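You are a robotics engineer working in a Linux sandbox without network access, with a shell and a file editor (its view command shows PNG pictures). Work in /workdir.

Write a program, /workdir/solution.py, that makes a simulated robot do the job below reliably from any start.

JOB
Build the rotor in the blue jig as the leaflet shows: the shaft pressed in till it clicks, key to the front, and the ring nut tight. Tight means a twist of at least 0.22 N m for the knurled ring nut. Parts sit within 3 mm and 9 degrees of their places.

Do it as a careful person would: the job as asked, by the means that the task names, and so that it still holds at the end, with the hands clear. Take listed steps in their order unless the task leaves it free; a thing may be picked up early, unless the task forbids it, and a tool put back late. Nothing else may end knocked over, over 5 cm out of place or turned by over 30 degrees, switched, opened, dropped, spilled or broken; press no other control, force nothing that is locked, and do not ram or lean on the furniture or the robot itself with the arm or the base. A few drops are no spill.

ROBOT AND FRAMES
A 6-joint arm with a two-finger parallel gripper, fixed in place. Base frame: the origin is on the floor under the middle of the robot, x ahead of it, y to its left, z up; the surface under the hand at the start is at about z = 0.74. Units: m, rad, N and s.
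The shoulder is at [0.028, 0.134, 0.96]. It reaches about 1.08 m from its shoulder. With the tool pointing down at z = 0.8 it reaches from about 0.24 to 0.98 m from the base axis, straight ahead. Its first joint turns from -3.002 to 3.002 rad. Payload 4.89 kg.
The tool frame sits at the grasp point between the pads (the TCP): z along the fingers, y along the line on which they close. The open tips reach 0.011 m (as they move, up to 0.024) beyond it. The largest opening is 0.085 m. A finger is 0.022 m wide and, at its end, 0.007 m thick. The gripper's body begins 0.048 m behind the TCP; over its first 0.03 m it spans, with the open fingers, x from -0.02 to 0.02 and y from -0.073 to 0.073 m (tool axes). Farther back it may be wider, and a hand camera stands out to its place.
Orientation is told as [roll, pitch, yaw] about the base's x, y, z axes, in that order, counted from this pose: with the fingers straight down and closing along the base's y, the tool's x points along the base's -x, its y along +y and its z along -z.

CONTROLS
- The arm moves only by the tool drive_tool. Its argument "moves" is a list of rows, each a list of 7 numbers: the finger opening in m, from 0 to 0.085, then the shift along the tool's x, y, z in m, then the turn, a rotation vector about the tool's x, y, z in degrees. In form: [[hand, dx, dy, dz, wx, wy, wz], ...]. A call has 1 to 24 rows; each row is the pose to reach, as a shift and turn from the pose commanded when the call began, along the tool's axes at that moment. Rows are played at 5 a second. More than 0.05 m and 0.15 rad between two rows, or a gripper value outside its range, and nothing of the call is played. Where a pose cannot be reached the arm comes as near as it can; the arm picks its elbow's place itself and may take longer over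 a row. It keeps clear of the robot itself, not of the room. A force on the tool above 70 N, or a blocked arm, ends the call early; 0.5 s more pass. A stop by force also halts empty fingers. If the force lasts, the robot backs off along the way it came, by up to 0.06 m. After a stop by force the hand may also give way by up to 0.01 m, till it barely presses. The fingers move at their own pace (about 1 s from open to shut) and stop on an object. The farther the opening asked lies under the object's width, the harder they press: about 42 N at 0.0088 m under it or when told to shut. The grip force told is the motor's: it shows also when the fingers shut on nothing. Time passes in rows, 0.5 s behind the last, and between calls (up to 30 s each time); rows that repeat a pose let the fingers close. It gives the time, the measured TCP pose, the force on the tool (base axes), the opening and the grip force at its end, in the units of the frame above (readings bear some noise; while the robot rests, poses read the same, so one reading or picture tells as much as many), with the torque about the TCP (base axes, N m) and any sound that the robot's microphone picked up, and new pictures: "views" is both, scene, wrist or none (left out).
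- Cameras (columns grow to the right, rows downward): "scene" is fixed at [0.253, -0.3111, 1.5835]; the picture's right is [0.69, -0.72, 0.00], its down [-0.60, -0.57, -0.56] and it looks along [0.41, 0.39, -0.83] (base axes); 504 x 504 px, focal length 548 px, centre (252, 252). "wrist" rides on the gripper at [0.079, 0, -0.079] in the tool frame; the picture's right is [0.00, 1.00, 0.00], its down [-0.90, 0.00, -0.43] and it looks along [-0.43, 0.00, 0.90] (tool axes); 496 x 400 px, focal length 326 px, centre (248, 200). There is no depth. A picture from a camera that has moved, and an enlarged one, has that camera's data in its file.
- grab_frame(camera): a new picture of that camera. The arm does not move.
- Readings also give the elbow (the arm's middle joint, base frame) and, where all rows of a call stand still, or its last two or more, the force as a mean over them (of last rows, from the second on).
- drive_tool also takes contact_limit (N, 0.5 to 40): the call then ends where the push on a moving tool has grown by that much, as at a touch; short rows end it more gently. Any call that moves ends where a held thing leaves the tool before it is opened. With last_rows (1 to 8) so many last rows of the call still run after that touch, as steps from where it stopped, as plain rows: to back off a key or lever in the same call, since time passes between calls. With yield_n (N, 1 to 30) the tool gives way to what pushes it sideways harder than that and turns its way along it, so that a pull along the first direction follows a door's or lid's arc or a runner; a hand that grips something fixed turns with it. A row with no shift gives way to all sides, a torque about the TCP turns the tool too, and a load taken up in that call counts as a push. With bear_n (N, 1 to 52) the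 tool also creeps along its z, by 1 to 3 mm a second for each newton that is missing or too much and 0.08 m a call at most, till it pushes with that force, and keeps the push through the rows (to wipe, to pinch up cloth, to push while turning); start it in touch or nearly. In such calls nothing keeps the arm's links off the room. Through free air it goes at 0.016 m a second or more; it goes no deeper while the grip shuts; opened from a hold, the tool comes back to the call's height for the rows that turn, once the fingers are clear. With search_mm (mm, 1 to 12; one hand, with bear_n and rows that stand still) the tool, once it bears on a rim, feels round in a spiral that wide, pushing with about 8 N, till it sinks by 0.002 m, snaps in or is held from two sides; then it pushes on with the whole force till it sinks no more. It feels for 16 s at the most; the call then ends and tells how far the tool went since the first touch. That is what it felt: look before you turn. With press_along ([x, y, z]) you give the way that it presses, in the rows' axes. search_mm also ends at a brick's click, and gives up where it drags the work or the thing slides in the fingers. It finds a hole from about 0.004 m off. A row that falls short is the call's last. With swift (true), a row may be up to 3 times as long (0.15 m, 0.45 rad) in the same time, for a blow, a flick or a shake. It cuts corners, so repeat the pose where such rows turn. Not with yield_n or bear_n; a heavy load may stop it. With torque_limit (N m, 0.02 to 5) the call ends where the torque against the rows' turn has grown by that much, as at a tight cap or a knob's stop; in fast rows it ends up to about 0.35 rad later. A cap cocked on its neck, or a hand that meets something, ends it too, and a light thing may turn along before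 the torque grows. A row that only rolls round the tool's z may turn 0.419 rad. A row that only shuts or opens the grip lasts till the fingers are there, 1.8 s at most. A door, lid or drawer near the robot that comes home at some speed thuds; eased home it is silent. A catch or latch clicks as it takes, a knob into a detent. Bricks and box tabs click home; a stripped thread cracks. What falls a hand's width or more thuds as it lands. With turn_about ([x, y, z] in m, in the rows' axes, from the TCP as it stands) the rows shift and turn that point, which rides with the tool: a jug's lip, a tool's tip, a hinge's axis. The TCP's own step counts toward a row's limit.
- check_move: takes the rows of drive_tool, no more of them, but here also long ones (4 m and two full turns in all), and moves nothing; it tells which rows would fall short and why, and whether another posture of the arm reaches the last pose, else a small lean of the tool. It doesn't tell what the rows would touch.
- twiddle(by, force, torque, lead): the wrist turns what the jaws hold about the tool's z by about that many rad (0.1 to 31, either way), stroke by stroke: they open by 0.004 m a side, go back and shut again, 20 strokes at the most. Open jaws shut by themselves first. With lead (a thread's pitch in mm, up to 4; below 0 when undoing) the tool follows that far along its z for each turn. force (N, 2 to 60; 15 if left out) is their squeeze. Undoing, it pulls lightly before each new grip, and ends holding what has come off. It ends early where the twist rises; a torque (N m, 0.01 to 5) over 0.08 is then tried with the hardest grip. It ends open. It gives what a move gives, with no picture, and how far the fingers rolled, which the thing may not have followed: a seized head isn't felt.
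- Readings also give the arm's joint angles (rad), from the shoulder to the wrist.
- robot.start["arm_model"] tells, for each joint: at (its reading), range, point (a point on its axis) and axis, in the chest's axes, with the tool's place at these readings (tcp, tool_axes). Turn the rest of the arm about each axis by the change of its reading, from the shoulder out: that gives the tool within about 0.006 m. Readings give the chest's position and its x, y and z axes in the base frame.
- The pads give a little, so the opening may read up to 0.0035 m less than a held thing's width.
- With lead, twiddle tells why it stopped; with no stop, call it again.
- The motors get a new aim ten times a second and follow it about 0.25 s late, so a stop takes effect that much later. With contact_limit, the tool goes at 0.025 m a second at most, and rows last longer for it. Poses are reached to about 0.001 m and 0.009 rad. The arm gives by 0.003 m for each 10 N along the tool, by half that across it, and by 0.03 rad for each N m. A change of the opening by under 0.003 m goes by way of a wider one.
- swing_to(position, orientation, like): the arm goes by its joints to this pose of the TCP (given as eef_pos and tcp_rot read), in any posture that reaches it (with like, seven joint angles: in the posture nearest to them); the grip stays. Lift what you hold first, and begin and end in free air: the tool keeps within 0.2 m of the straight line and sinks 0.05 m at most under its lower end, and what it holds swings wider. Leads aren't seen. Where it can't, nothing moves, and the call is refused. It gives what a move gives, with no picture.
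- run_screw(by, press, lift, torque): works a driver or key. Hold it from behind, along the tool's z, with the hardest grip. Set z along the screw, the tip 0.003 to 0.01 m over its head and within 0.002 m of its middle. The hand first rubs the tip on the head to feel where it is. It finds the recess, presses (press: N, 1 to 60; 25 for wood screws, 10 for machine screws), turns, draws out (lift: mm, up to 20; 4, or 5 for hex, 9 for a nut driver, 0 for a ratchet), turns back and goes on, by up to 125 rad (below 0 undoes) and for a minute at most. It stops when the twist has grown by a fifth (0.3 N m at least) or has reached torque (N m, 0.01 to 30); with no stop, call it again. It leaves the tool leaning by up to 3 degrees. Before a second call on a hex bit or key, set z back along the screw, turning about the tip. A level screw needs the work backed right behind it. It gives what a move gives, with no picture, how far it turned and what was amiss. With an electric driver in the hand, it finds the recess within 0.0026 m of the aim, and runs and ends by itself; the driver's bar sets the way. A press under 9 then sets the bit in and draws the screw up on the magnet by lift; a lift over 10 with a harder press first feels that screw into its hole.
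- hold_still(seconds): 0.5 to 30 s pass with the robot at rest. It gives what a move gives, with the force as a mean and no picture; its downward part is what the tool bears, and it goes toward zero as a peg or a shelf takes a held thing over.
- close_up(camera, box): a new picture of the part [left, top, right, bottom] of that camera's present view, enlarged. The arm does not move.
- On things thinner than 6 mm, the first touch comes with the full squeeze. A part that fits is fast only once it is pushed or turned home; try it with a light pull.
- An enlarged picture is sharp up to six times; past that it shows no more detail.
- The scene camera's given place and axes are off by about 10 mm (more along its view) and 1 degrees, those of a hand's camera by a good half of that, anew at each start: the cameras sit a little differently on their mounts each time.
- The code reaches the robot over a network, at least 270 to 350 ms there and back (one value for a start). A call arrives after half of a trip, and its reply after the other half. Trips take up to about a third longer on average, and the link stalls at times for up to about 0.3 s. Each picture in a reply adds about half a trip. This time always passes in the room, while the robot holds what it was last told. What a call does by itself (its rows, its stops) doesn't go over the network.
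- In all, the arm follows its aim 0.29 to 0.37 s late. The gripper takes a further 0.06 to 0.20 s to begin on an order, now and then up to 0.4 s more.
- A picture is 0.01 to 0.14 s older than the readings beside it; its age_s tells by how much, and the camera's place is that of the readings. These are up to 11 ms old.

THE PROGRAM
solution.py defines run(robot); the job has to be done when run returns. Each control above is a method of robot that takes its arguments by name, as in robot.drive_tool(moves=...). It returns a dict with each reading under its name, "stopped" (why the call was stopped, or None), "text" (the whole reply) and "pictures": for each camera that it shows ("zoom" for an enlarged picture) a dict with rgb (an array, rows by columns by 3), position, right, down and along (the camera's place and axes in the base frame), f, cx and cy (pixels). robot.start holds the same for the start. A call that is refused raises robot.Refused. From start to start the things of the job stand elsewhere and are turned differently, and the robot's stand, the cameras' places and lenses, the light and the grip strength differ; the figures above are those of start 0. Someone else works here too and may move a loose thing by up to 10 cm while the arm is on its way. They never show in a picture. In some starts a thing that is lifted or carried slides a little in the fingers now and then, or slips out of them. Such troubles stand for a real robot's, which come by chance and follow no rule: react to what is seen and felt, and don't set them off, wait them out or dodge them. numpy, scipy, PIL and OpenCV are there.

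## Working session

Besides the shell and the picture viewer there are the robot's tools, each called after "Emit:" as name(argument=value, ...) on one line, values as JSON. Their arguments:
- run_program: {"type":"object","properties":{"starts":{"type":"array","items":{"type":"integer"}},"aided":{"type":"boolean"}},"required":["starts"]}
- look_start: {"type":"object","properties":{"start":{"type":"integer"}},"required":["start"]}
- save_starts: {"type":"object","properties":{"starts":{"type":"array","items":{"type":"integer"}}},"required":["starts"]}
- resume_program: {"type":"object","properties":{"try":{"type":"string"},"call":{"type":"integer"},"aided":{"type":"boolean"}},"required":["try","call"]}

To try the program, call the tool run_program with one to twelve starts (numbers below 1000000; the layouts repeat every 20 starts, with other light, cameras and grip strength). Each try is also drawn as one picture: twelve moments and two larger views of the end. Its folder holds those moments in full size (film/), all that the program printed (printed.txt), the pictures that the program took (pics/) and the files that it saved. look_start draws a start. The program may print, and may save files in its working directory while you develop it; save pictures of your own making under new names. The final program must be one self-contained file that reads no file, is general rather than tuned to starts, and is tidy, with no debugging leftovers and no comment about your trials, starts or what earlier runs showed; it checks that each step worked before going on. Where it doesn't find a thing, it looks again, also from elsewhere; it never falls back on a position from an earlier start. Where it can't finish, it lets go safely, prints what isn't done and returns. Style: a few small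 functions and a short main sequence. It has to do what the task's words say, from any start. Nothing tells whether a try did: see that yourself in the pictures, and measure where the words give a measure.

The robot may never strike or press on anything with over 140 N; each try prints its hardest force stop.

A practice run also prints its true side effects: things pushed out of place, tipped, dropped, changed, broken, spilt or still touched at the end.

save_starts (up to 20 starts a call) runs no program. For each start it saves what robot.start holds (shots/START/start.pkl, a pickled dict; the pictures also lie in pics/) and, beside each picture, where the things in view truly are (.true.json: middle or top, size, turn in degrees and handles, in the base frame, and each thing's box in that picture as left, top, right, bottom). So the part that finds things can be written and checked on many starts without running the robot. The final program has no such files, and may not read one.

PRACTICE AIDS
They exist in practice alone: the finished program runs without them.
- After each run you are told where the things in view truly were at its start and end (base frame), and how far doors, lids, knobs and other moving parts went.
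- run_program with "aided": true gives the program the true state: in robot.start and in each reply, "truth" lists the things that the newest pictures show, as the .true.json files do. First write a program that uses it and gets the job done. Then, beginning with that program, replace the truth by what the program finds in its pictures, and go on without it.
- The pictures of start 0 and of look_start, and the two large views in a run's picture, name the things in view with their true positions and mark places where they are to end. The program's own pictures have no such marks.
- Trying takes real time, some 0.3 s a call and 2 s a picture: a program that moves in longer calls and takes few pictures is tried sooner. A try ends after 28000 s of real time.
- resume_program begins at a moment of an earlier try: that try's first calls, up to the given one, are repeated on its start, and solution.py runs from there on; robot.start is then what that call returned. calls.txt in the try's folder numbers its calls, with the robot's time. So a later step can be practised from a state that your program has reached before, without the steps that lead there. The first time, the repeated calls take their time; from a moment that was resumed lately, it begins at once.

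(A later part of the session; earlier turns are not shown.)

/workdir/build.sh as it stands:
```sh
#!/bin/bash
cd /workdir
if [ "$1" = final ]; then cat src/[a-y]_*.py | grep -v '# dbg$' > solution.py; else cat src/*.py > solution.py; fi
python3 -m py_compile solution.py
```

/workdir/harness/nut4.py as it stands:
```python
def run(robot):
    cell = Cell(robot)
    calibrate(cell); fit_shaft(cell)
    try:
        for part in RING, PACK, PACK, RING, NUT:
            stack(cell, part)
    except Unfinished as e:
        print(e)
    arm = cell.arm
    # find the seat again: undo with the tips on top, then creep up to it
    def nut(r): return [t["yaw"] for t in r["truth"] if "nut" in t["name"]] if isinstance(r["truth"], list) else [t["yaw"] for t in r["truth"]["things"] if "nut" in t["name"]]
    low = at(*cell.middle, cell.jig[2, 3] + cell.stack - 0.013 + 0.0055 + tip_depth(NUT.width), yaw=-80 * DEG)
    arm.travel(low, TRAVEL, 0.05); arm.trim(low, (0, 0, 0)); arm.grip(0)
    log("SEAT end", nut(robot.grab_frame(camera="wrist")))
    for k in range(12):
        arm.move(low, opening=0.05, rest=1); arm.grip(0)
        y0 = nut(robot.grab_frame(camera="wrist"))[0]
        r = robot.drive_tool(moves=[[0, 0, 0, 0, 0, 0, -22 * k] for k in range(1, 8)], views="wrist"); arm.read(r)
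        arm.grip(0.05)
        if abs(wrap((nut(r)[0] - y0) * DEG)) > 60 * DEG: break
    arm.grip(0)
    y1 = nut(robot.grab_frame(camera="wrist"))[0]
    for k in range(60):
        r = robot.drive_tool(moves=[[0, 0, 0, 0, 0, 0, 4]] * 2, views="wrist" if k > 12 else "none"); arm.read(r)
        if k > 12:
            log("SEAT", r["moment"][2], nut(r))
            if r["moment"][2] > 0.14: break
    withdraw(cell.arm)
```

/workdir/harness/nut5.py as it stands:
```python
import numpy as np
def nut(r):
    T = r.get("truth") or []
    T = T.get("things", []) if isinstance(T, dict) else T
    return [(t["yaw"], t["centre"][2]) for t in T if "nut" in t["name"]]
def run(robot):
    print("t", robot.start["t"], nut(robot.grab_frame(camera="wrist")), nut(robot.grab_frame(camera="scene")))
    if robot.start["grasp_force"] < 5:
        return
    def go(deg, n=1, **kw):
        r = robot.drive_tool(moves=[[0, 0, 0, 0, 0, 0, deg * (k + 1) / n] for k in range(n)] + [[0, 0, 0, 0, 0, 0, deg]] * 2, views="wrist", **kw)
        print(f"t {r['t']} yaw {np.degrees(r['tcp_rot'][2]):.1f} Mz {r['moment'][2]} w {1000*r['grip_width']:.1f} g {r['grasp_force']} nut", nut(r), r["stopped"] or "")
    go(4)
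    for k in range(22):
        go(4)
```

View /workdir/runs/035_start83/film.png

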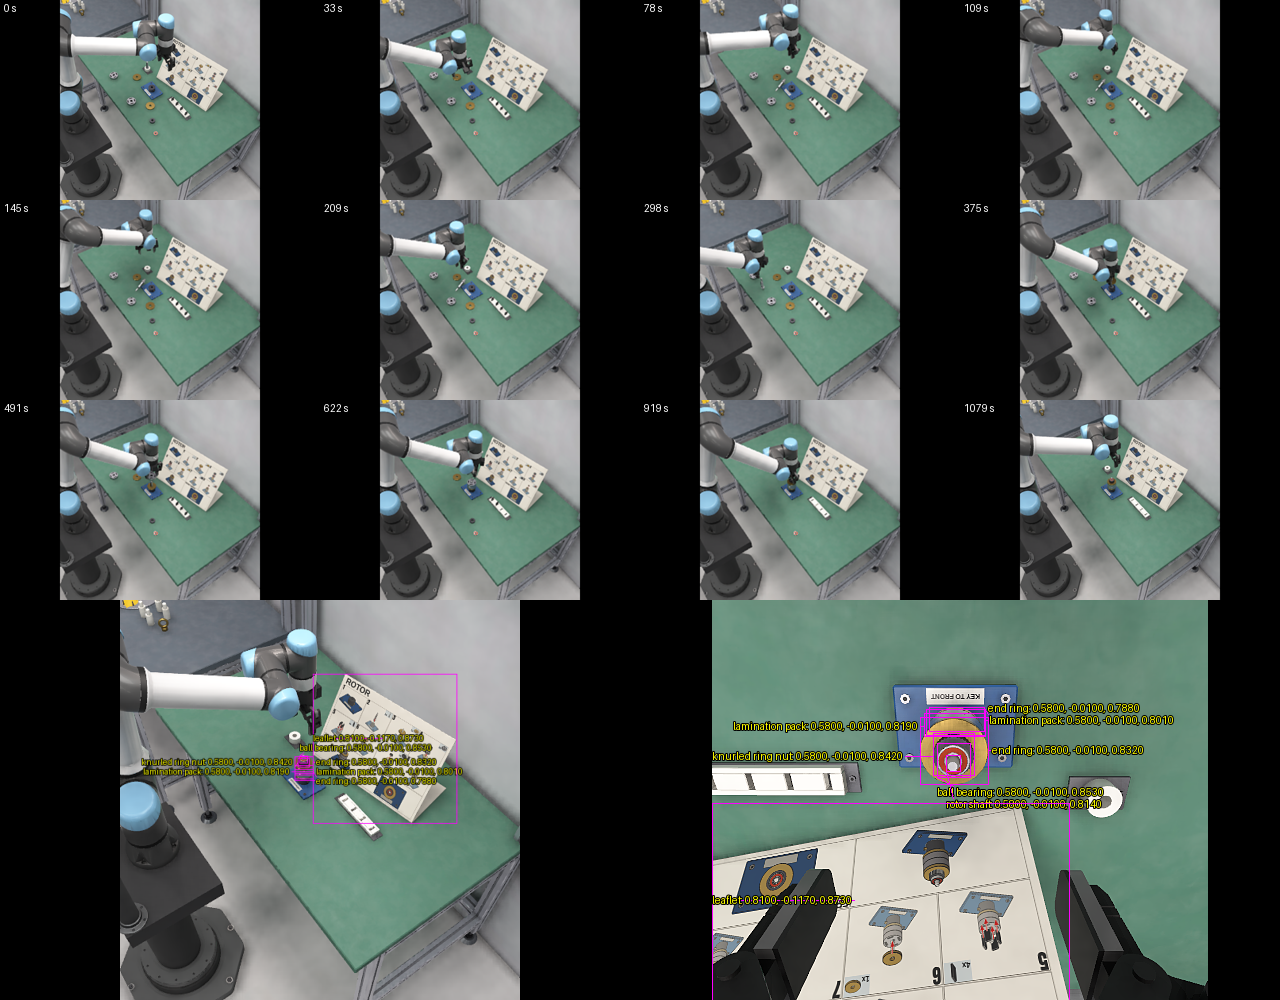

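Emit:
run_program(starts=[93,94,95,96,97,98,99,100,101,102,103,104])

```text
start 93: the program ran to its end; ended at 824 s after 295 calls; force stops 0; side effects: none; picture: runs/036_start93/film.png
truly, at the start (base frame, m): end ring middle [0.496, 0.107, 0.744], turned 2.0 degrees; lamination pack middle [0.565, -0.037, 0.749], turned 111.0 degrees; lamination pack middle [0.869, 0.311, 0.749], turned 27.0 degrees; end ring middle [0.542, -0.149, 0.744], turned 50.0 degrees; magnet block middle [0.74, -0.108, 0.761], turned -90.0 degrees; magnet block middle [0.74, -0.153, 0.761], turned -90.0 degrees; magnet block middle [0.74, -0.198, 0.761], turned -90.0 degrees; magnet block middle [0.74, -0.243, 0.761], turned -90.0 degrees; ball bearing middle [0.551, -0.247, 0.744], turned 102.0 degrees; rotor shaft middle [0.76, 0.21, 0.803], turned -50.0 degrees; knurled ring nut middle [0.68, -0.087, 0.746], turned 100.0 degrees
truly, at the end (base frame, m): end ring middle [0.68, 0.04, 0.788], turned -89.0 degrees; lamination pack middle [0.68, 0.04, 0.801], turned -91.0 degrees; lamination pack middle [0.68, 0.04, 0.819], turned -91.0 degrees; end ring middle [0.68, 0.04, 0.832], turned -91.0 degrees; ball bearing middle [0.68, 0.04, 0.853], turned 100.0 degrees; rotor shaft middle [0.68, 0.04, 0.814], turned -90.0 degrees; knurled ring nut middle [0.68, 0.04, 0.842], turned -82.0 degrees; leaflet middle [0.971, -0.086, 0.873], turned -93.0 degrees
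The rotor is built.

start 94: the program ran to its end; ended at 772 s after 295 calls; force stops 0; side effects: none; picture: runs/036_start94/film.png
truly, at the start (base frame, m): end ring middle [0.56, 0.025, 0.744], turned 37.0 degrees; lamination pack middle [0.736, 0.313, 0.749], turned 146.0 degrees; lamination pack middle [0.739, 0.166, 0.749], turned 80.0 degrees; end ring middle [0.65, -0.147, 0.744], turned -124.0 degrees; magnet block middle [0.79, -0.157, 0.761], turned -90.0 degrees; magnet block middle [0.79, -0.202, 0.761], turned -90.0 degrees; magnet block middle [0.79, -0.247, 0.761], turned -90.0 degrees; magnet block middle [0.79, -0.292, 0.761], turned -90.0 degrees; ball bearing middle [0.681, -0.41, 0.744], turned -138.0 degrees; rotor shaft middle [0.81, 0.16, 0.803], turned -50.0 degrees; knurled ring nut middle [0.668, -0.247, 0.746], turned -96.0 degrees
truly, at the end (base frame, m): end ring middle [0.73, -0.01, 0.832], turned -91.0 degrees; lamination pack middle [0.73, -0.01, 0.819], turned -91.0 degrees; lamination pack middle [0.73, -0.01, 0.801], turned -90.0 degrees; end ring middle [0.73, -0.01, 0.788], turned -90.0 degrees; ball bearing middle [0.73, -0.009, 0.853], turned -138.0 degrees; rotor shaft middle [0.73, -0.01, 0.814], turned -90.0 degrees; knurled ring nut middle [0.73, -0.01, 0.842], turned -121.0 degrees; leaflet middle [1.014, -0.127, 0.873], turned -97.0 degrees
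The rotor is built.

start 95: the program ran to its end; ended at 743 s after 281 calls; force stops 0; side effects: none; picture: runs/036_start95/film.png
truly, at the start (base frame, m): end ring middle [0.611, 0.111, 0.744], turned -7.0 degrees; lamination pack middle [0.763, 0.312, 0.749], turned 5.0 degrees; lamination pack middle [0.559, 0.282, 0.749], turned -11.0 degrees; end ring middle [0.705, -0.128, 0.744], turned 40.0 degrees; magnet block middle [0.79, -0.107, 0.761], turned -90.0 degrees; magnet block middle [0.79, -0.152, 0.761], turned -90.0 degrees; magnet block middle [0.79, -0.197, 0.761], turned -90.0 degrees; magnet block middle [0.79, -0.242, 0.761], turned -90.0 degrees; ball bearing middle [0.615, -0.197, 0.744], turned -93.0 degrees; rotor shaft middle [0.81, 0.21, 0.803], turned -50.0 degrees; knurled ring nut middle [0.606, -0.138, 0.746], turned 83.0 degrees
truly, at the end (base frame, m): end ring middle [0.73, 0.04, 0.788], turned -93.0 degrees; lamination pack middle [0.73, 0.04, 0.801], turned -91.0 degrees; lamination pack middle [0.73, 0.04, 0.819], turned -91.0 degrees; end ring middle [0.73, 0.04, 0.832], turned -91.0 degrees; ball bearing middle [0.73, 0.04, 0.853], turned -92.0 degrees; rotor shaft middle [0.73, 0.04, 0.814], turned -90.0 degrees; knurled ring nut middle [0.73, 0.04, 0.842], turned 54.0 degrees; leaflet middle [1.01, 0.076, 0.873], turned -100.0 degrees
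The rotor is built.

start 96: the program ran to its end; ended at 752 s after 271 calls; force stops 0; side effects: none; picture: runs/036_start96/film.png
truly, at the start (base frame, m): end ring middle [0.545, 0.064, 0.744], turned 20.0 degrees; lamination pack middle [0.589, 0.319, 0.749], turned 17.0 degrees; lamination pack middle [0.525, 0.196, 0.749], turned -88.0 degrees; end ring middle [0.61, -0.101, 0.744], turned -27.0 degrees; magnet block middle [0.74, -0.107, 0.761], turned -90.0 degrees; magnet block middle [0.74, -0.152, 0.761], turned -90.0 degrees; magnet block middle [0.74, -0.197, 0.761], turned -90.0 degrees; magnet block middle [0.74, -0.242, 0.761], turned -90.0 degrees; ball bearing middle [0.499, -0.168, 0.744], turned -114.0 degrees; rotor shaft middle [0.76, 0.21, 0.803], turned -50.0 degrees; knurled ring nut middle [0.607, -0.181, 0.746], turned 160.0 degrees
truly, at the end (base frame, m): end ring middle [0.68, 0.04, 0.788], turned -92.0 degrees; lamination pack middle [0.68, 0.04, 0.819], turned -88.0 degrees; lamination pack middle [0.68, 0.04, 0.801], turned -89.0 degrees; end ring middle [0.68, 0.04, 0.832], turned -90.0 degrees; ball bearing middle [0.68, 0.041, 0.853], turned -114.0 degrees; rotor shaft middle [0.68, 0.04, 0.814], turned -90.0 degrees; knurled ring nut middle [0.68, 0.04, 0.842], turned 130.0 degrees; leaflet middle [0.981, 0.039, 0.873], turned -87.0 degrees
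The rotor is built.

start 97: the program ran to its end; ended at 776 s after 288 calls; force stops 0; side effects: none; picture: runs/036_start97/film.png
truly, at the start (base frame, m): end ring middle [0.378, 0.194, 0.744], turned -132.0 degrees; lamination pack middle [0.499, 0.393, 0.749], turned -85.0 degrees; lamination pack middle [0.642, 0.078, 0.749], turned -113.0 degrees; end ring middle [0.474, -0.01, 0.744], turned 60.0 degrees; magnet block middle [0.59, -0.058, 0.761], turned -90.0 degrees; magnet block middle [0.59, -0.103, 0.761], turned -90.0 degrees; magnet block middle [0.59, -0.148, 0.761], turned -90.0 degrees; magnet block middle [0.59, -0.193, 0.761], turned -90.0 degrees; ball bearing middle [0.444, -0.161, 0.744], turned -78.0 degrees; rotor shaft middle [0.61, 0.26, 0.803], turned -50.0 degrees; knurled ring nut middle [0.456, -0.087, 0.746], turned -84.0 degrees; leaflet middle [0.832, 0.061, 0.873], turned -94.0 degrees
truly, at the end (base frame, m): end ring middle [0.53, 0.09, 0.832], turned -90.0 degrees; lamination pack middle [0.53, 0.09, 0.819], turned -90.0 degrees; lamination pack middle [0.53, 0.09, 0.801], turned -90.0 degrees; end ring middle [0.53, 0.09, 0.788], turned -91.0 degrees; ball bearing middle [0.53, 0.09, 0.853], turned -79.0 degrees; rotor shaft middle [0.53, 0.09, 0.814], turned -91.0 degrees; knurled ring nut middle [0.53, 0.09, 0.842], turned -110.0 degrees; leaflet middle [0.832, 0.061, 0.873], turned -94.0 degrees
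The rotor is built.

start 98: the program ran to its end; ended at 800 s after 296 calls; force stops 0; side effects: none; picture: runs/036_start98/film.png
truly, at the start (base frame, m): end ring middle [0.537, 0.177, 0.744], turned -79.0 degrees; lamination pack middle [0.529, 0.411, 0.749], turned -7.0 degrees; lamination pack middle [0.483, 0.038, 0.749], turned 97.0 degrees; end ring middle [0.586, -0.104, 0.744], turned 88.0 degrees; magnet block middle [0.69, -0.108, 0.761], turned -90.0 degrees; magnet block middle [0.69, -0.153, 0.761], turned -90.0 degrees; magnet block middle [0.69, -0.198, 0.761], turned -90.0 degrees; magnet block middle [0.69, -0.243, 0.761], turned -90.0 degrees; ball bearing middle [0.763, -0.118, 0.744], turned 15.0 degrees; rotor shaft middle [0.71, 0.21, 0.803], turned -50.0 degrees; knurled ring nut middle [0.532, -0.22, 0.746], turned 77.0 degrees
truly, at the end (base frame, m): end ring middle [0.63, 0.04, 0.788], turned -89.0 degrees; lamination pack middle [0.63, 0.04, 0.819], turned -89.0 degrees; lamination pack middle [0.63, 0.04, 0.801], turned -89.0 degrees; end ring middle [0.63, 0.04, 0.832], turned -90.0 degrees; ball bearing middle [0.63, 0.04, 0.853], turned 15.0 degrees; rotor shaft middle [0.63, 0.04, 0.814], turned -90.0 degrees; knurled ring nut middle [0.63, 0.04, 0.842], turned 49.0 degrees; leaflet middle [0.94, -0.028, 0.873], turned -85.0 degrees
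The rotor is built.

start 99: the program ran to its end; ended at 697 s after 243 calls; force stops 0; side effects: none; picture: runs/036_start99/film.png
truly, at the start (base frame, m): end ring middle [0.55, 0.039, 0.744], turned -39.0 degrees; lamination pack middle [0.432, 0.076, 0.749], turned 23.0 degrees; lamination pack middle [0.624, 0.173, 0.749], turned 178.0 degrees; end ring middle [0.445, -0.159, 0.744], turned 0.0 degrees; magnet block middle [0.64, -0.257, 0.761], turned -90.0 degrees; magnet block middle [0.64, -0.302, 0.761], turned -90.0 degrees; magnet block middle [0.64, -0.347, 0.761], turned -90.0 degrees; magnet block middle [0.64, -0.392, 0.761], turned -90.0 degrees; ball bearing middle [0.474, -0.232, 0.744], turned 139.0 degrees; rotor shaft middle [0.66, 0.06, 0.803], turned -50.0 degrees; knurled ring nut middle [0.537, -0.339, 0.746], turned 97.0 degrees; leaflet middle [0.843, -0.05, 0.873], turned -97.0 degrees
truly, at the end (base frame, m): end ring middle [0.58, -0.11, 0.832], turned -90.0 degrees; lamination pack middle [0.58, -0.11, 0.801], turned -91.0 degrees; lamination pack middle [0.58, -0.11, 0.819], turned -92.0 degrees; end ring middle [0.58, -0.11, 0.788], turned -88.0 degrees; ball bearing middle [0.58, -0.11, 0.853], turned 140.0 degrees; rotor shaft middle [0.58, -0.11, 0.814], turned -90.0 degrees; knurled ring nut middle [0.58, -0.11, 0.842], turned 73.0 degrees; leaflet middle [0.843, -0.05, 0.873], turned -97.0 degrees
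The rotor is built.

start 100: the program ran to its end; ended at 664 s after 259 calls; force stops 0; side effects: none; picture: runs/036_start100/film.png
truly, at the start (base frame, m): end ring middle [0.645, 0.215, 0.744], turned -46.0 degrees; lamination pack middle [0.555, 0.045, 0.749], turned -112.0 degrees; lamination pack middle [0.601, 0.34, 0.749], turned 101.0 degrees; end ring middle [0.594, -0.064, 0.744], turned 15.0 degrees; magnet block middle [0.74, -0.107, 0.761], turned -90.0 degrees; magnet block middle [0.74, -0.152, 0.761], turned -90.0 degrees; magnet block middle [0.74, -0.197, 0.761], turned -90.0 degrees; magnet block middle [0.74, -0.242, 0.761], turned -90.0 degrees; ball bearing middle [0.659, -0.254, 0.744], turned 132.0 degrees; rotor shaft middle [0.76, 0.21, 0.803], turned -50.0 degrees; knurled ring nut middle [0.513, -0.181, 0.746], turned 84.0 degrees
truly, at the end (base frame, m): end ring middle [0.68, 0.04, 0.832], turned -90.0 degrees; lamination pack middle [0.68, 0.04, 0.801], turned -90.0 degrees; lamination pack middle [0.68, 0.04, 0.819], turned -90.0 degrees; end ring middle [0.68, 0.04, 0.788], turned -90.0 degrees; ball bearing middle [0.68, 0.041, 0.853], turned 132.0 degrees; rotor shaft middle [0.68, 0.04, 0.814], turned -90.0 degrees; knurled ring nut middle [0.68, 0.04, 0.842], turned 59.0 degrees; leaflet middle [0.982, 0.123, 0.873], turned -90.0 degrees
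The rotor is built.

start 101: the program ran to its end; ended at 694 s after 261 calls; force stops 0; side effects: none; picture: runs/036_start101/film.png
truly, at the start (base frame, m): end ring middle [0.549, -0.046, 0.744], turned -9.0 degrees; lamination pack middle [0.655, 0.229, 0.749], turned -118.0 degrees; lamination pack middle [0.799, -0.042, 0.749], turned 71.0 degrees; end ring middle [0.645, -0.227, 0.744], turned -120.0 degrees; magnet block middle [0.74, -0.207, 0.761], turned -90.0 degrees; magnet block middle [0.74, -0.252, 0.761], turned -90.0 degrees; magnet block middle [0.74, -0.297, 0.761], turned -90.0 degrees; magnet block middle [0.74, -0.342, 0.761], turned -90.0 degrees; ball bearing middle [0.589, -0.407, 0.744], turned 72.0 degrees; rotor shaft middle [0.76, 0.11, 0.803], turned -50.0 degrees; knurled ring nut middle [0.522, -0.271, 0.746], turned 108.0 degrees
truly, at the end (base frame, m): end ring middle [0.68, -0.06, 0.832], turned -90.0 degrees; lamination pack middle [0.68, -0.059, 0.819], turned -89.0 degrees; lamination pack middle [0.68, -0.06, 0.801], turned -89.0 degrees; end ring middle [0.68, -0.06, 0.788], turned -90.0 degrees; ball bearing middle [0.68, -0.06, 0.853], turned 72.0 degrees; rotor shaft middle [0.68, -0.06, 0.814], turned -90.0 degrees; knurled ring nut middle [0.68, -0.06, 0.842], turned 82.0 degrees; leaflet middle [0.975, -0.129, 0.873], turned -94.0 degrees
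The rotor is built.

start 102: the program ran to its end; ended at 696 s after 267 calls; force stops 0; side effects: none; picture: runs/036_start102/film.png
truly, at the start (base frame, m): end ring middle [0.547, 0.029, 0.744], turned -58.0 degrees; lamination pack middle [0.55, 0.17, 0.749], turned 149.0 degrees; lamination pack middle [0.454, -0.126, 0.749], turned -142.0 degrees; end ring middle [0.513, -0.227, 0.744], turned -87.0 degrees; magnet block middle [0.64, -0.258, 0.761], turned -90.0 degrees; magnet block middle [0.64, -0.303, 0.761], turned -90.0 degrees; magnet block middle [0.64, -0.348, 0.761], turned -90.0 degrees; magnet block middle [0.64, -0.393, 0.761], turned -90.0 degrees; ball bearing middle [0.741, -0.428, 0.744], turned -106.0 degrees; rotor shaft middle [0.66, 0.06, 0.803], turned -50.0 degrees; knurled ring nut middle [0.537, -0.297, 0.746], turned 120.0 degrees
truly, at the end (base frame, m): end ring middle [0.58, -0.11, 0.832], turned -91.0 degrees; lamination pack middle [0.58, -0.11, 0.819], turned -90.0 degrees; lamination pack middle [0.58, -0.11, 0.801], turned -90.0 degrees; end ring middle [0.58, -0.11, 0.788], turned -89.0 degrees; ball bearing middle [0.58, -0.11, 0.853], turned -106.0 degrees; rotor shaft middle [0.58, -0.11, 0.814], turned -90.0 degrees; knurled ring nut middle [0.58, -0.11, 0.842], turned 94.0 degrees; leaflet middle [0.846, -0.075, 0.873], turned -98.0 degrees
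The rotor is built.

start 103: the program ran to its end; ended at 1156 s after 395 calls; force stops 0; side effects: none; picture: runs/036_start103/film.png
truly, at the start (base frame, m): end ring middle [0.563, 0.144, 0.744], turned 166.0 degrees; lamination pack middle [0.419, -0.014, 0.749], turned 24.0 degrees; lamination pack middle [0.438, 0.242, 0.749], turned 130.0 degrees; end ring middle [0.5, -0.108, 0.744], turned 18.0 degrees; magnet block middle [0.64, -0.158, 0.761], turned -90.0 degrees; magnet block middle [0.64, -0.203, 0.761], turned -90.0 degrees; magnet block middle [0.64, -0.248, 0.761], turned -90.0 degrees; magnet block middle [0.64, -0.293, 0.761], turned -90.0 degrees; ball bearing middle [0.413, -0.292, 0.744], turned -22.0 degrees; rotor shaft middle [0.66, 0.16, 0.803], turned -50.0 degrees; knurled ring nut middle [0.447, -0.208, 0.746], turned 92.0 degrees; leaflet middle [0.81, -0.118, 0.873], turned -78.0 degrees
truly, at the end (base frame, m): end ring middle [0.58, -0.01, 0.832], turned -90.0 degrees; lamination pack middle [0.58, -0.01, 0.801], turned -90.0 degrees; lamination pack middle [0.58, -0.01, 0.819], turned -90.0 degrees; end ring middle [0.58, -0.01, 0.788], turned -91.0 degrees; ball bearing middle [0.58, -0.01, 0.853], turned -21.0 degrees; rotor shaft middle [0.58, -0.01, 0.814], turned -90.0 degrees; knurled ring nut middle [0.58, -0.01, 0.842], turned 75.0 degrees; leaflet middle [0.81, -0.118, 0.873], turned -78.0 degrees
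The rotor is built.

start 104: the program ran to its end; ended at 919 s after 330 calls; force stops 0; side effects: none; picture: runs/036_start104/film.png
truly, at the start (base frame, m): end ring middle [0.613, 0.094, 0.744], turned 87.0 degrees; lamination pack middle [0.786, -0.018, 0.749], turned 116.0 degrees; lamination pack middle [0.661, 0.243, 0.749], turned 176.0 degrees; end ring middle [0.579, -0.175, 0.744], turned -95.0 degrees; magnet block middle [0.74, -0.208, 0.761], turned -90.0 degrees; magnet block middle [0.74, -0.253, 0.761], turned -90.0 degrees; magnet block middle [0.74, -0.298, 0.761], turned -90.0 degrees; magnet block middle [0.74, -0.343, 0.761], turned -90.0 degrees; ball bearing middle [0.8, -0.39, 0.744], turned -156.0 degrees; rotor shaft middle [0.76, 0.11, 0.803], turned -50.0 degrees; knurled ring nut middle [0.641, -0.348, 0.746], turned 46.0 degrees
truly, at the end (base frame, m): end ring middle [0.68, -0.06, 0.832], turned -90.0 degrees; lamination pack middle [0.68, -0.06, 0.801], turned -90.0 degrees; lamination pack middle [0.68, -0.06, 0.819], turned -90.0 degrees; end ring middle [0.68, -0.06, 0.788], turned -90.0 degrees; ball bearing middle [0.68, -0.06, 0.853], turned -156.0 degrees; rotor shaft middle [0.68, -0.06, 0.814], turned -90.0 degrees; knurled ring nut middle [0.68, -0.06, 0.842], turned 30.0 degrees; leaflet middle [1.007, -0.072, 0.873], turned -88.0 degrees
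The rotor is built.
```

```bash
cd /workdir; for d in runs/036_start*; do echo "$d slips $(grep -c SLIPPED $d/log.txt) missed $(grep -c MISSED $d/log.txt) square $(grep -c '^square' $d/log.txt) searched $(grep -c '^searched' $d/log.txt) surveys $(grep -c '^things' $d/log.txt) ridge $(grep 'slot ridge' $d/log.txt | awk '{printf "%s/%s ",$4,$NF}') $(grep '^wring' $d/log.txt | awk '{printf "%s%s ", substr($(NF-1),1,1), $NF}')"; done; for s in 93 103 104; do echo == $s; awk '/inspect ring nut/{f=1} f' runs/036_start$s/log.txt | grep -E "^fit.*nut|^grip|rolled|torque grew|SLIP|^short|^wring|^reloc" | cut -c1-220 | head -30; done
```

```text
runs/036_start100 slips 0 missed 0 square 0 searched 0 surveys 4 ridge 5.8/1.00 6.1/1.00 5.0/1.00 5.5/1.00  F0.01 F0.01 T-0.5 T-0.43 T0.43 
runs/036_start101 slips 0 missed 0 square 0 searched 0 surveys 5 ridge 8.5/1.00 6.8/1.00 7.2/1.00 8.2/1.00  F0.03 F0.03 T-0.42 T-0.15 T0.36 
runs/036_start102 slips 0 missed 0 square 0 searched 0 surveys 3 ridge 6.4/1.00 6.9/1.00 6.7/1.00 5.6/1.00  F0.08 F0.02 T-0.23 T-0.29 F0.33 T0.4 
runs/036_start103 slips 3 missed 0 square 0 searched 0 surveys 9 ridge 9.0/1.00 7.9/1.00 0.9/1.00 6.0/1.00 0.9/1.00 5.3/1.00  F0.06 F0.02 T-0.21 T-0.2 T0.5 
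runs/036_start104 slips 2 missed 0 square 0 searched 0 surveys 6 ridge 8.6/1.00 5.6/1.00 0.7/1.00 7.7/1.00 6.7/1.00  F0.02 F-0.01 T-0.24 T-0.26 T0.59 
runs/036_start93 slips 0 missed 0 square 0 searched 0 surveys 4 ridge 5.9/1.00 6.3/1.00 6.0/1.00 5.6/1.00  F0.03 F-0.02 T-0.12 F0.21 T-0.13 T-0.11 F0.19 F0.19 F0.17 F0.15 F0.14 F0.11 
runs/036_start94 slips 0 missed 0 square 0 searched 0 surveys 5 ridge 6.0/1.00 6.2/1.00 8.4/1.00 7.5/1.00  F0.0 F0.04 T0.01 T-0.1 F0.19 F0.24 F0.21 F0.2 F0.29 F0.28 
runs/036_start95 slips 0 missed 0 square 0 searched 0 surveys 4 ridge 6.6/1.00 6.3/1.00 6.4/1.00 7.0/1.00  F0.03 F0.01 T-0.2 T-0.25 F0.3 F0.24 F0.25 F0.23 F0.25 F0.23 
runs/036_start96 slips 0 missed 0 square 0 searched 0 surveys 5 ridge 1.4/0.53 6.4/1.00 6.1/1.00 6.5/1.00 7.1/1.00  F0.0 F0.06 T-0.29 T-0.29 T0.48 
runs/036_start97 slips 1 missed 0 square 0 searched 0 surveys 4 ridge 7.2/1.00 5.1/1.00 4.7/1.00 7.6/1.00  F0.04 F0.01 T-0.53 T-0.53 T0.44 
runs/036_start98 slips 1 missed 0 square 0 searched 0 surveys 6 ridge 7.7/1.00 5.5/1.00 7.2/1.00 7.8/1.00  F0.04 F0.04 T-0.39 T-0.32 T0.39 
runs/036_start99 slips 0 missed 0 square 0 searched 0 surveys 4 ridge 6.3/1.00 7.5/1.00 8.0/1.00 7.9/1.00  F0.01 F0.03 T-0.22 T-0.23 T0.39 
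== 93
fit045 inspect ring nut level=True posture 0 of [0.98, 0.88, 0.47]: [679.3, -86.7, 753.0, -0.0, -0.0, -0.0] share 0.98
grip [679.3, -86.7, 764.8, 0.0, 0.0, 0.0] clearance 0.015
fit046 near ring nut: [679.2, -86.7, 753.0, -0.0, -0.0, -0.0] share 0.86
fit047 held ring nut [-0.5, -0.0, -10.8, 0.1, -0.3, 0.1] was [-0.5, 0.0, -10.5, 0.1, -0.1, 0.1]: [679.7, 39.6, 889.2, -0.0, -0.2, -0.0] share 0.82
short by 8.7 [-0.68 -0.   30.44  1.02]
   t=448.7 [679.9, 39.5, 867.5, -0.8, 0.0, -89.9] F[-0.3, -0.5, -0.1] M[0.04, -0.01, 0.02] w=51.3 g=0.0  {'fingers rolled': 10.996, 'strokes': 5}
wring {'torque_limit': 0.23} False 0.03
   t=515.5 [679.9, 39.9, 861.2, -0.7, -0.1, -2.5] F[0.7, -0.1, -0.7] M[-0.01, -0.02, -0.03] w=50.7 g=0.1  {'fingers rolled': 10.996, 'strokes': 5}
wring {'torque_limit': 0.23} False -0.02
   t=581.7 [679.3, 39.7, 861.6, 0.4, -0.4, -2.1] F[-0.7, 0.2, -0.1] M[0.05, 0.0, 0.0] w=50.9 g=0.2  {'fingers rolled': 10.996, 'strokes': 5}
   t=592.2 [679.7, 40.1, 864.3, -0.2, 0.1, -71.3] F[-0.9, 0.2, 0.1] M[-0.04, 0.03, -0.12] w=33.9 g=19.6 stopped in row 8: the torque grew by the amount asked; the commanded pose is now the measu 
wring {'torque_limit': 0.23} True -0.12
wring {'torque_limit': 0.23} False 0.21
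   t=628.0 [679.8, 40.0, 864.5, -0.0, 0.1, 77.4] F[0.1, 0.0, 0.1] M[-0.01, -0.02, 0.02] w=50.8 g=0.1 the twist at the wrist rose to the torque asked for {'fingers rolled': 0.122, 'strokes': 2}
   t=634.6 [679.9, 40.1, 864.6, 0.0, 0.1, 74.1] F[0.3, -0.4, -0.1] M[0.02, 0.03, -0.13] w=34.2 g=19.2 stopped in row 3: the torque grew by the amount asked; the commanded pose is now the measu 
wring {'torque_limit': 0.23} True -0.13
   t=642.0 [680.0, 40.1, 864.7, 0.0, 0.1, 30.9] F[-0.1, -0.9, 1.1] M[-0.03, 0.03, -0.11] w=33.8 g=19.6 stopped in row 4: the torque grew by the amount asked; the commanded pose is now the measu 
wring {'torque_limit': 0.23} True -0.11
wring {} False 0.19
wring {} False 0.19
wring {} False 0.17
wring {} False 0.15
wring {} False 0.14
wring {} False 0.11
fit048 seated ring nut [0.2, -0.1, 0.4, -0.0, 0.0, -0.0]: [679.5, 39.9, 849.3, 0.0, -0.0, -179.9] share 0.89
grip [551.1, -247.4, 765.1, 0.0, 0.0, 0.0] clearance 0.015
grip [518.3, -184.8, 765.1, 0.0, 0.0, 0.0] clearance 0.015
short by -0.8 [-0.48 -0.03 26.9  -0.02]
== 103
fit065 inspect ring nut level=True posture 0 of [0.96, 0.85, 0.49]: [446.2, -209.1, 753.0, 0.0, -0.0, -0.0] share 0.96
grip [446.2, -209.1, 764.8, 0.0, 0.0, 0.0] clearance 0.015
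fit066 near ring nut: [446.3, -209.0, 753.0, -0.0, -0.0, -0.0] share 0.91
SLIPPED
fit067 seated ring nut [-1.7, 0.6, 0.6, -0.0, 0.0, 0.0]: [581.4, -11.3, 849.6, 0.0, -0.0, -180.0] share 0.21
fit068 seated ring nut [0.4, 1.4, 15.9, -0.3, 23.3, -1.3]: [579.3, -12.1, 864.9, -0.3, 23.3, 178.8] share 0.28
fit069 inspect ring nut level=True posture 0 of [0.96, 0.89, 0.48]: [509.3, -116.2, 753.0, -0.0, -0.0, -0.0] share 0.96
grip [509.3, -116.2, 764.8, 0.0, 0.0, 0.0] clearance 0.015
fit070 near ring nut: [509.7, -116.1, 753.0, -0.0, -0.0, -0.0] share 0.92
fit071 held ring nut [0.3, -0.1, -11.9, 0.2, -0.5, -0.3] was [0.5, 0.0, -11.6, 0.0, -0.2, -0.3]: [581.0, -10.0, 887.2, 0.1, -0.3, -0.1] share 0.93
short by 10.3 [-0.01 -0.45 28.83  4.98]
   t=952.9 [580.0, -10.7, 868.0, -0.3, -0.1, -90.2] F[-0.2, 0.5, -0.3] M[-0.01, 0.01, -0.01] w=50.7 g=0.0  {'fingers rolled': 10.996, 'strokes': 5}
wring {'torque_limit': 0.23} False 0.06
   t=1019.8 [579.6, -10.2, 863.9, -0.6, -0.6, -1.9] F[-0.3, -0.2, 0.0] M[-0.03, -0.03, -0.01] w=50.5 g=0.1  {'fingers rolled': 10.996, 'strokes': 5}
wring {'torque_limit': 0.23} False 0.02
   t=1081.3 [579.5, -10.4, 863.1, 0.3, 0.1, -60.6] F[0.4, 0.4, 0.8] M[-0.01, 0.02, 0.03] w=49.7 g=0.0 the twist at the wrist rose to the torque asked for {'fingers rolled': 9.844, 'strokes': 5}
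   t=1093.0 [579.7, -10.6, 864.5, 0.2, 0.0, 86.6] F[-0.4, 0.7, 0.5] M[0.01, 0.0, -0.21] w=34.0 g=40.3 stopped in row 2: the torque grew by the amount asked; the commanded pose is now the measu 
wring {'torque_limit': 0.23} True -0.21
   t=1099.4 [579.7, -10.5, 864.6, 0.2, -0.1, 81.3] F[0.3, 0.6, 0.0] M[0.0, 0.01, -0.2] w=33.5 g=38.2 stopped in row 2: the torque grew by the amount asked; the commanded pose is now the measu 
wring {'torque_limit': 0.23} True -0.2
wring {} True 0.5
fit072 seated ring nut [0.4, -0.1, 0.6, 0.0, 0.0, -0.0]: [579.3, -10.5, 849.6, 0.0, -0.0, -180.0] share 0.86
grip [412.1, -292.3, 765.1, 0.0, 0.0, 0.0] clearance 0.015
short by -0.2 [-0.02 -0.15 26.34 -7.01]
== 104
fit052 inspect ring nut level=True posture 0 of [0.96, 0.75, 0.34]: [640.0, -348.2, 753.0, 0.0, 0.0, -0.0] share 0.96
grip [640.0, -348.2, 764.8, 0.0, 0.0, 0.0] clearance 0.015
fit053 near ring nut: [639.9, -348.2, 753.0, -0.0, -0.0, -0.0] share 0.92
SLIPPED
fit054 seated ring nut [-9.8, 0.1, -18.3, -0.0, -0.0, 0.0]: [689.4, -60.1, 830.5, -0.0, 0.0, -179.9] share 0.25
fit055 seated ring nut [-12.3, -0.6, -13.7, 6.5, 28.4, -0.2]: [691.9, -59.5, 835.1, 6.5, 28.4, 180.0] share 0.36
fit056 inspect ring nut level=True posture 0 of [0.96, 0.81, 0.49]: [661.6, -178.2, 753.0, -0.0, -0.0, -0.0] share 0.96
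grip [661.6, -178.2, 764.8, 0.0, 0.0, -5.0] clearance 0.015
fit057 near ring nut: [661.6, -178.3, 753.0, -0.0, -0.0, -0.0] share 0.83
fit058 held ring nut [-1.0, 0.2, -11.8, -0.5, -0.2, 4.9] was [-1.4, 0.0, -11.6, -0.2, 0.1, 4.9]: [680.3, -60.0, 888.1, -0.4, -0.2, 4.8] share 0.89
short by 10.7 [-0.29 -0.33 28.41  2.03]
   t=707.3 [679.6, -60.8, 868.8, -0.3, 0.6, -90.0] F[0.0, 0.3, -0.4] M[0.0, 0.02, 0.0] w=50.3 g=0.0  {'fingers rolled': 10.996, 'strokes': 5}
wring {'torque_limit': 0.23} False 0.02
   t=774.6 [679.2, -60.0, 861.6, -0.5, -0.4, -1.7] F[0.3, -0.8, 0.2] M[0.02, -0.03, -0.03] w=50.7 g=0.1  {'fingers rolled': 10.996, 'strokes': 5}
wring {'torque_limit': 0.23} False -0.01
   t=840.7 [679.3, -59.8, 862.7, -0.2, -0.1, -62.0] F[-0.3, -1.1, 0.0] M[0.01, 0.01, 0.02] w=50.7 g=0.0 the twist at the wrist rose to the torque asked for {'fingers rolled': 9.844, 'strokes': 5}
   t=851.0 [679.5, -60.1, 864.6, -0.1, -0.2, 82.9] F[-0.7, -0.6, 0.1] M[0.0, -0.03, -0.24] w=33.2 g=42.6 stopped in row 2: the torque grew by the amount asked; the commanded pose is now the measu 
wring {'torque_limit': 0.23} True -0.24
   t=857.4 [679.4, -60.1, 863.5, -0.1, -0.2, 83.9] F[-0.1, -0.5, 0.4] M[0.0, -0.04, -0.26] w=34.0 g=42.8 stopped in row 2: the torque grew by the amount asked; the commanded pose is now the measu 
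wring {'torque_limit': 0.23} True -0.26
wring {} True 0.59
fit059 seated ring nut [0.5, -0.1, 1.0, -0.0, 0.0, -0.0]: [679.0, -59.9, 849.8, -0.0, 0.0, -179.9] share 0.83
grip [799.2, -389.8, 765.1, 0.0, 0.0, 0.0] clearance 0.015
short by -0.2 [-0.06 -0.34 26.31 -3.01]
```

```bash
cd /workdir && awk '$2>580 && $2<595' runs/036_start93/calls.txt; grep -E "t=(58[1-9]|59[0-3])" runs/036_start93/log.txt | cut -c1-110; sed -i 's/    go(4)$/    go(90, 8)/; s/range(22)/range(21)/' harness/nut5.py; sed -n 12,20p harness/nut5.py
```

```text
193 581.7 s twiddle
194 583.5 s drive_tool
195 587.3 s drive_tool
196 589.1 s drive_tool
197 592.2 s drive_tool
198 594.0 s drive_tool
   t=581.7 [679.3, 39.7, 861.6, 0.4, -0.4, -2.1] F[-0.7, 0.2, -0.1] M[0.05, 0.0, 0.0] w=50.9 g=0.2  {'fingers 
   t=583.5 [679.3, 39.7, 861.6, 0.4, -0.4, -2.1] F[0.1, 0.2, -0.5] M[-0.01, 0.02, 0.01] w=46.0 g=0.0  
   t=587.3 [679.7, 39.4, 864.8, 0.3, 0.0, 87.9] F[0.8, 0.3, 0.3] M[0.0, 0.02, 0.02] w=46.0 g=0.3  
   t=589.1 [679.5, 39.4, 864.9, 0.3, 0.0, 87.9] F[-0.7, -0.5, 0.8] M[0.01, 0.03, 0.01] w=33.5 g=19.9  
   t=592.2 [679.7, 40.1, 864.3, -0.2, 0.1, -71.3] F[-0.9, 0.2, 0.1] M[-0.04, 0.03, -0.12] w=33.9 g=19.6 stoppe
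        print(f"t {r['t']} yaw {np.degrees(r['tcp_rot'][2]):.1f} Mz {r['moment'][2]} w {1000*r['grip_width']:.1f} g {r['grasp_force']} nut", nut(r), r["stopped"] or "")
    go(90, 8)
    for k in range(21):
        go(90, 8)
```

```bash
cd /workdir && sed -i '$ s/go(90, 8)/go(4)/' harness/nut5.py && tail -4 harness/nut5.py && cp harness/nut5.py solution.py
```

```text
        print(f"t {r['t']} yaw {np.degrees(r['tcp_rot'][2]):.1f} Mz {r['moment'][2]} w {1000*r['grip_width']:.1f} g {r['grasp_force']} nut", nut(r), r["stopped"] or "")
    go(90, 8)
    for k in range(21):
        go(4)
```

Emit:
resume_program(try="036_start93", call=196, aided=true)

```text
start 93: the program ran to its end; ended at 495 s after 24 calls; force stops 0; side effects: none; picture: runs/037_start93/film.png
truly, at the start (base frame, m): end ring middle [0.496, 0.107, 0.744], turned 2.0 degrees; lamination pack middle [0.565, -0.037, 0.749], turned 111.0 degrees; lamination pack middle [0.869, 0.311, 0.749], turned 27.0 degrees; end ring middle [0.542, -0.149, 0.744], turned 50.0 degrees; magnet block middle [0.74, -0.108, 0.761], turned -90.0 degrees; magnet block middle [0.74, -0.153, 0.761], turned -90.0 degrees; magnet block middle [0.74, -0.198, 0.761], turned -90.0 degrees; magnet block middle [0.74, -0.243, 0.761], turned -90.0 degrees; ball bearing middle [0.551, -0.247, 0.744], turned 102.0 degrees; rotor shaft middle [0.76, 0.21, 0.803], turned -50.0 degrees; knurled ring nut middle [0.68, -0.087, 0.746], turned 100.0 degrees
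truly, at the end (base frame, m): end ring middle [0.68, 0.04, 0.788], turned -91.0 degrees; lamination pack middle [0.68, 0.04, 0.801], turned -90.0 degrees; lamination pack middle [0.68, 0.04, 0.819], turned -90.0 degrees; end ring middle [0.51, -0.087, 0.744], turned 52.0 degrees; magnet block middle [0.665, 0.025, 0.81], turned -135.0 degrees; magnet block middle [0.665, 0.055, 0.81], turned -45.0 degrees; magnet block middle [0.695, 0.025, 0.81], turned -46.0 degrees; magnet block middle [0.695, 0.055, 0.81], turned -134.0 degrees; ball bearing middle [0.551, -0.247, 0.744], turned 102.0 degrees; rotor shaft middle [0.68, 0.04, 0.814], turned -90.0 degrees; knurled ring nut middle [0.68, -0.087, 0.746], turned 100.0 degrees; leaflet middle [0.971, -0.086, 0.873], turned -93.0 degrees
t 452.2 [(100.0, 0.746)] [(100.0, 0.746)]
t 456.3 yaw 76.9 Mz 0.0 w 0.0 g 16.3 nut [(100.0, 0.746)] 
t 458.1 yaw 72.8 Mz -0.02 w 0.0 g 16.4 nut [(100.0, 0.746)] 
t 459.9 yaw 68.7 Mz 0.02 w 0.0 g 16.0 nut [(100.0, 0.746)] 
t 461.8 yaw 64.9 Mz 0.05 w 0.0 g 16.1 nut [(100.0, 0.746)] 
t 463.6 yaw 60.9 Mz 0.02 w 0.0 g 16.1 nut [(100.0, 0.746)] 
t 465.4 yaw 56.7 Mz -0.02 w 0.0 g 16.2 nut [(100.0, 0.746)] 
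t 467.2 yaw 52.6 Mz 0.01 w 0.0 g 15.8 nut [(100.0, 0.746)] 
t 469.0 yaw 48.8 Mz 0.01 w 0.0 g 15.9 nut [(100.0, 0.746)] 
t 470.9 yaw 44.9 Mz -0.02 w 0.0 g 16.6 nut [(100.0, 0.746)] 
t 472.7 yaw 40.8 Mz 0.06 w 0.0 g 16.7 nut [(100.0, 0.746)] 
t 474.5 yaw 36.7 Mz 0.03 w 0.0 g 16.5 nut [(100.0, 0.746)] 
t 476.3 yaw 32.7 Mz 0.04 w 0.0 g 16.5 nut [(100.0, 0.746)] 
t 478.1 yaw 28.6 Mz 0.01 w 0.0 g 16.4 nut [(100.0, 0.746)] 
t 479.9 yaw 24.8 Mz 0.02 w 0.0 g 15.7 nut [(100.0, 0.746)] 
t 481.8 yaw 20.6 Mz 0.06 w 0.0 g 16.2 nut [(100.0, 0.746)] 
t 483.6 yaw 16.9 Mz -0.02 w 0.0 g 16.5 nut [(100.0, 0.746)] 
t 485.3 yaw 12.8 Mz -0.04 w 0.0 g 16.0 nut [(100.0, 0.746)] 
t 487.2 yaw 8.6 Mz 0.02 w 0.0 g 16.4 nut [(100.0, 0.746)] 
t 489.1 yaw 4.7 Mz -0.04 w 0.0 g 16.4 nut [(100.0, 0.746)] 
t 490.9 yaw 0.7 Mz -0.01 w 0.0 g 16.3 nut [(100.0, 0.746)] 
t 492.7 yaw -3.4 Mz 0.05 w 0.0 g 15.6 nut [(100.0, 0.746)] 
t 494.5 yaw -7.4 Mz 0.0 w 0.0 g 16.4 nut [(100.0, 0.746)]
```

```bash
cd /workdir && sed -i 's/if k > 12 else "none"/if k > 2 else "none"/; s/if k > 12:/if k > 2:/; s/> 0.14: break/> 0.19: break/; s/stack(cell, part)$/stack(cell, part)/' harness/nut4.py && ./build.sh && cat harness/nut4.py >> solution.py && python3 -m py_compile solution.py && echo ok
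```

```text
ok
```

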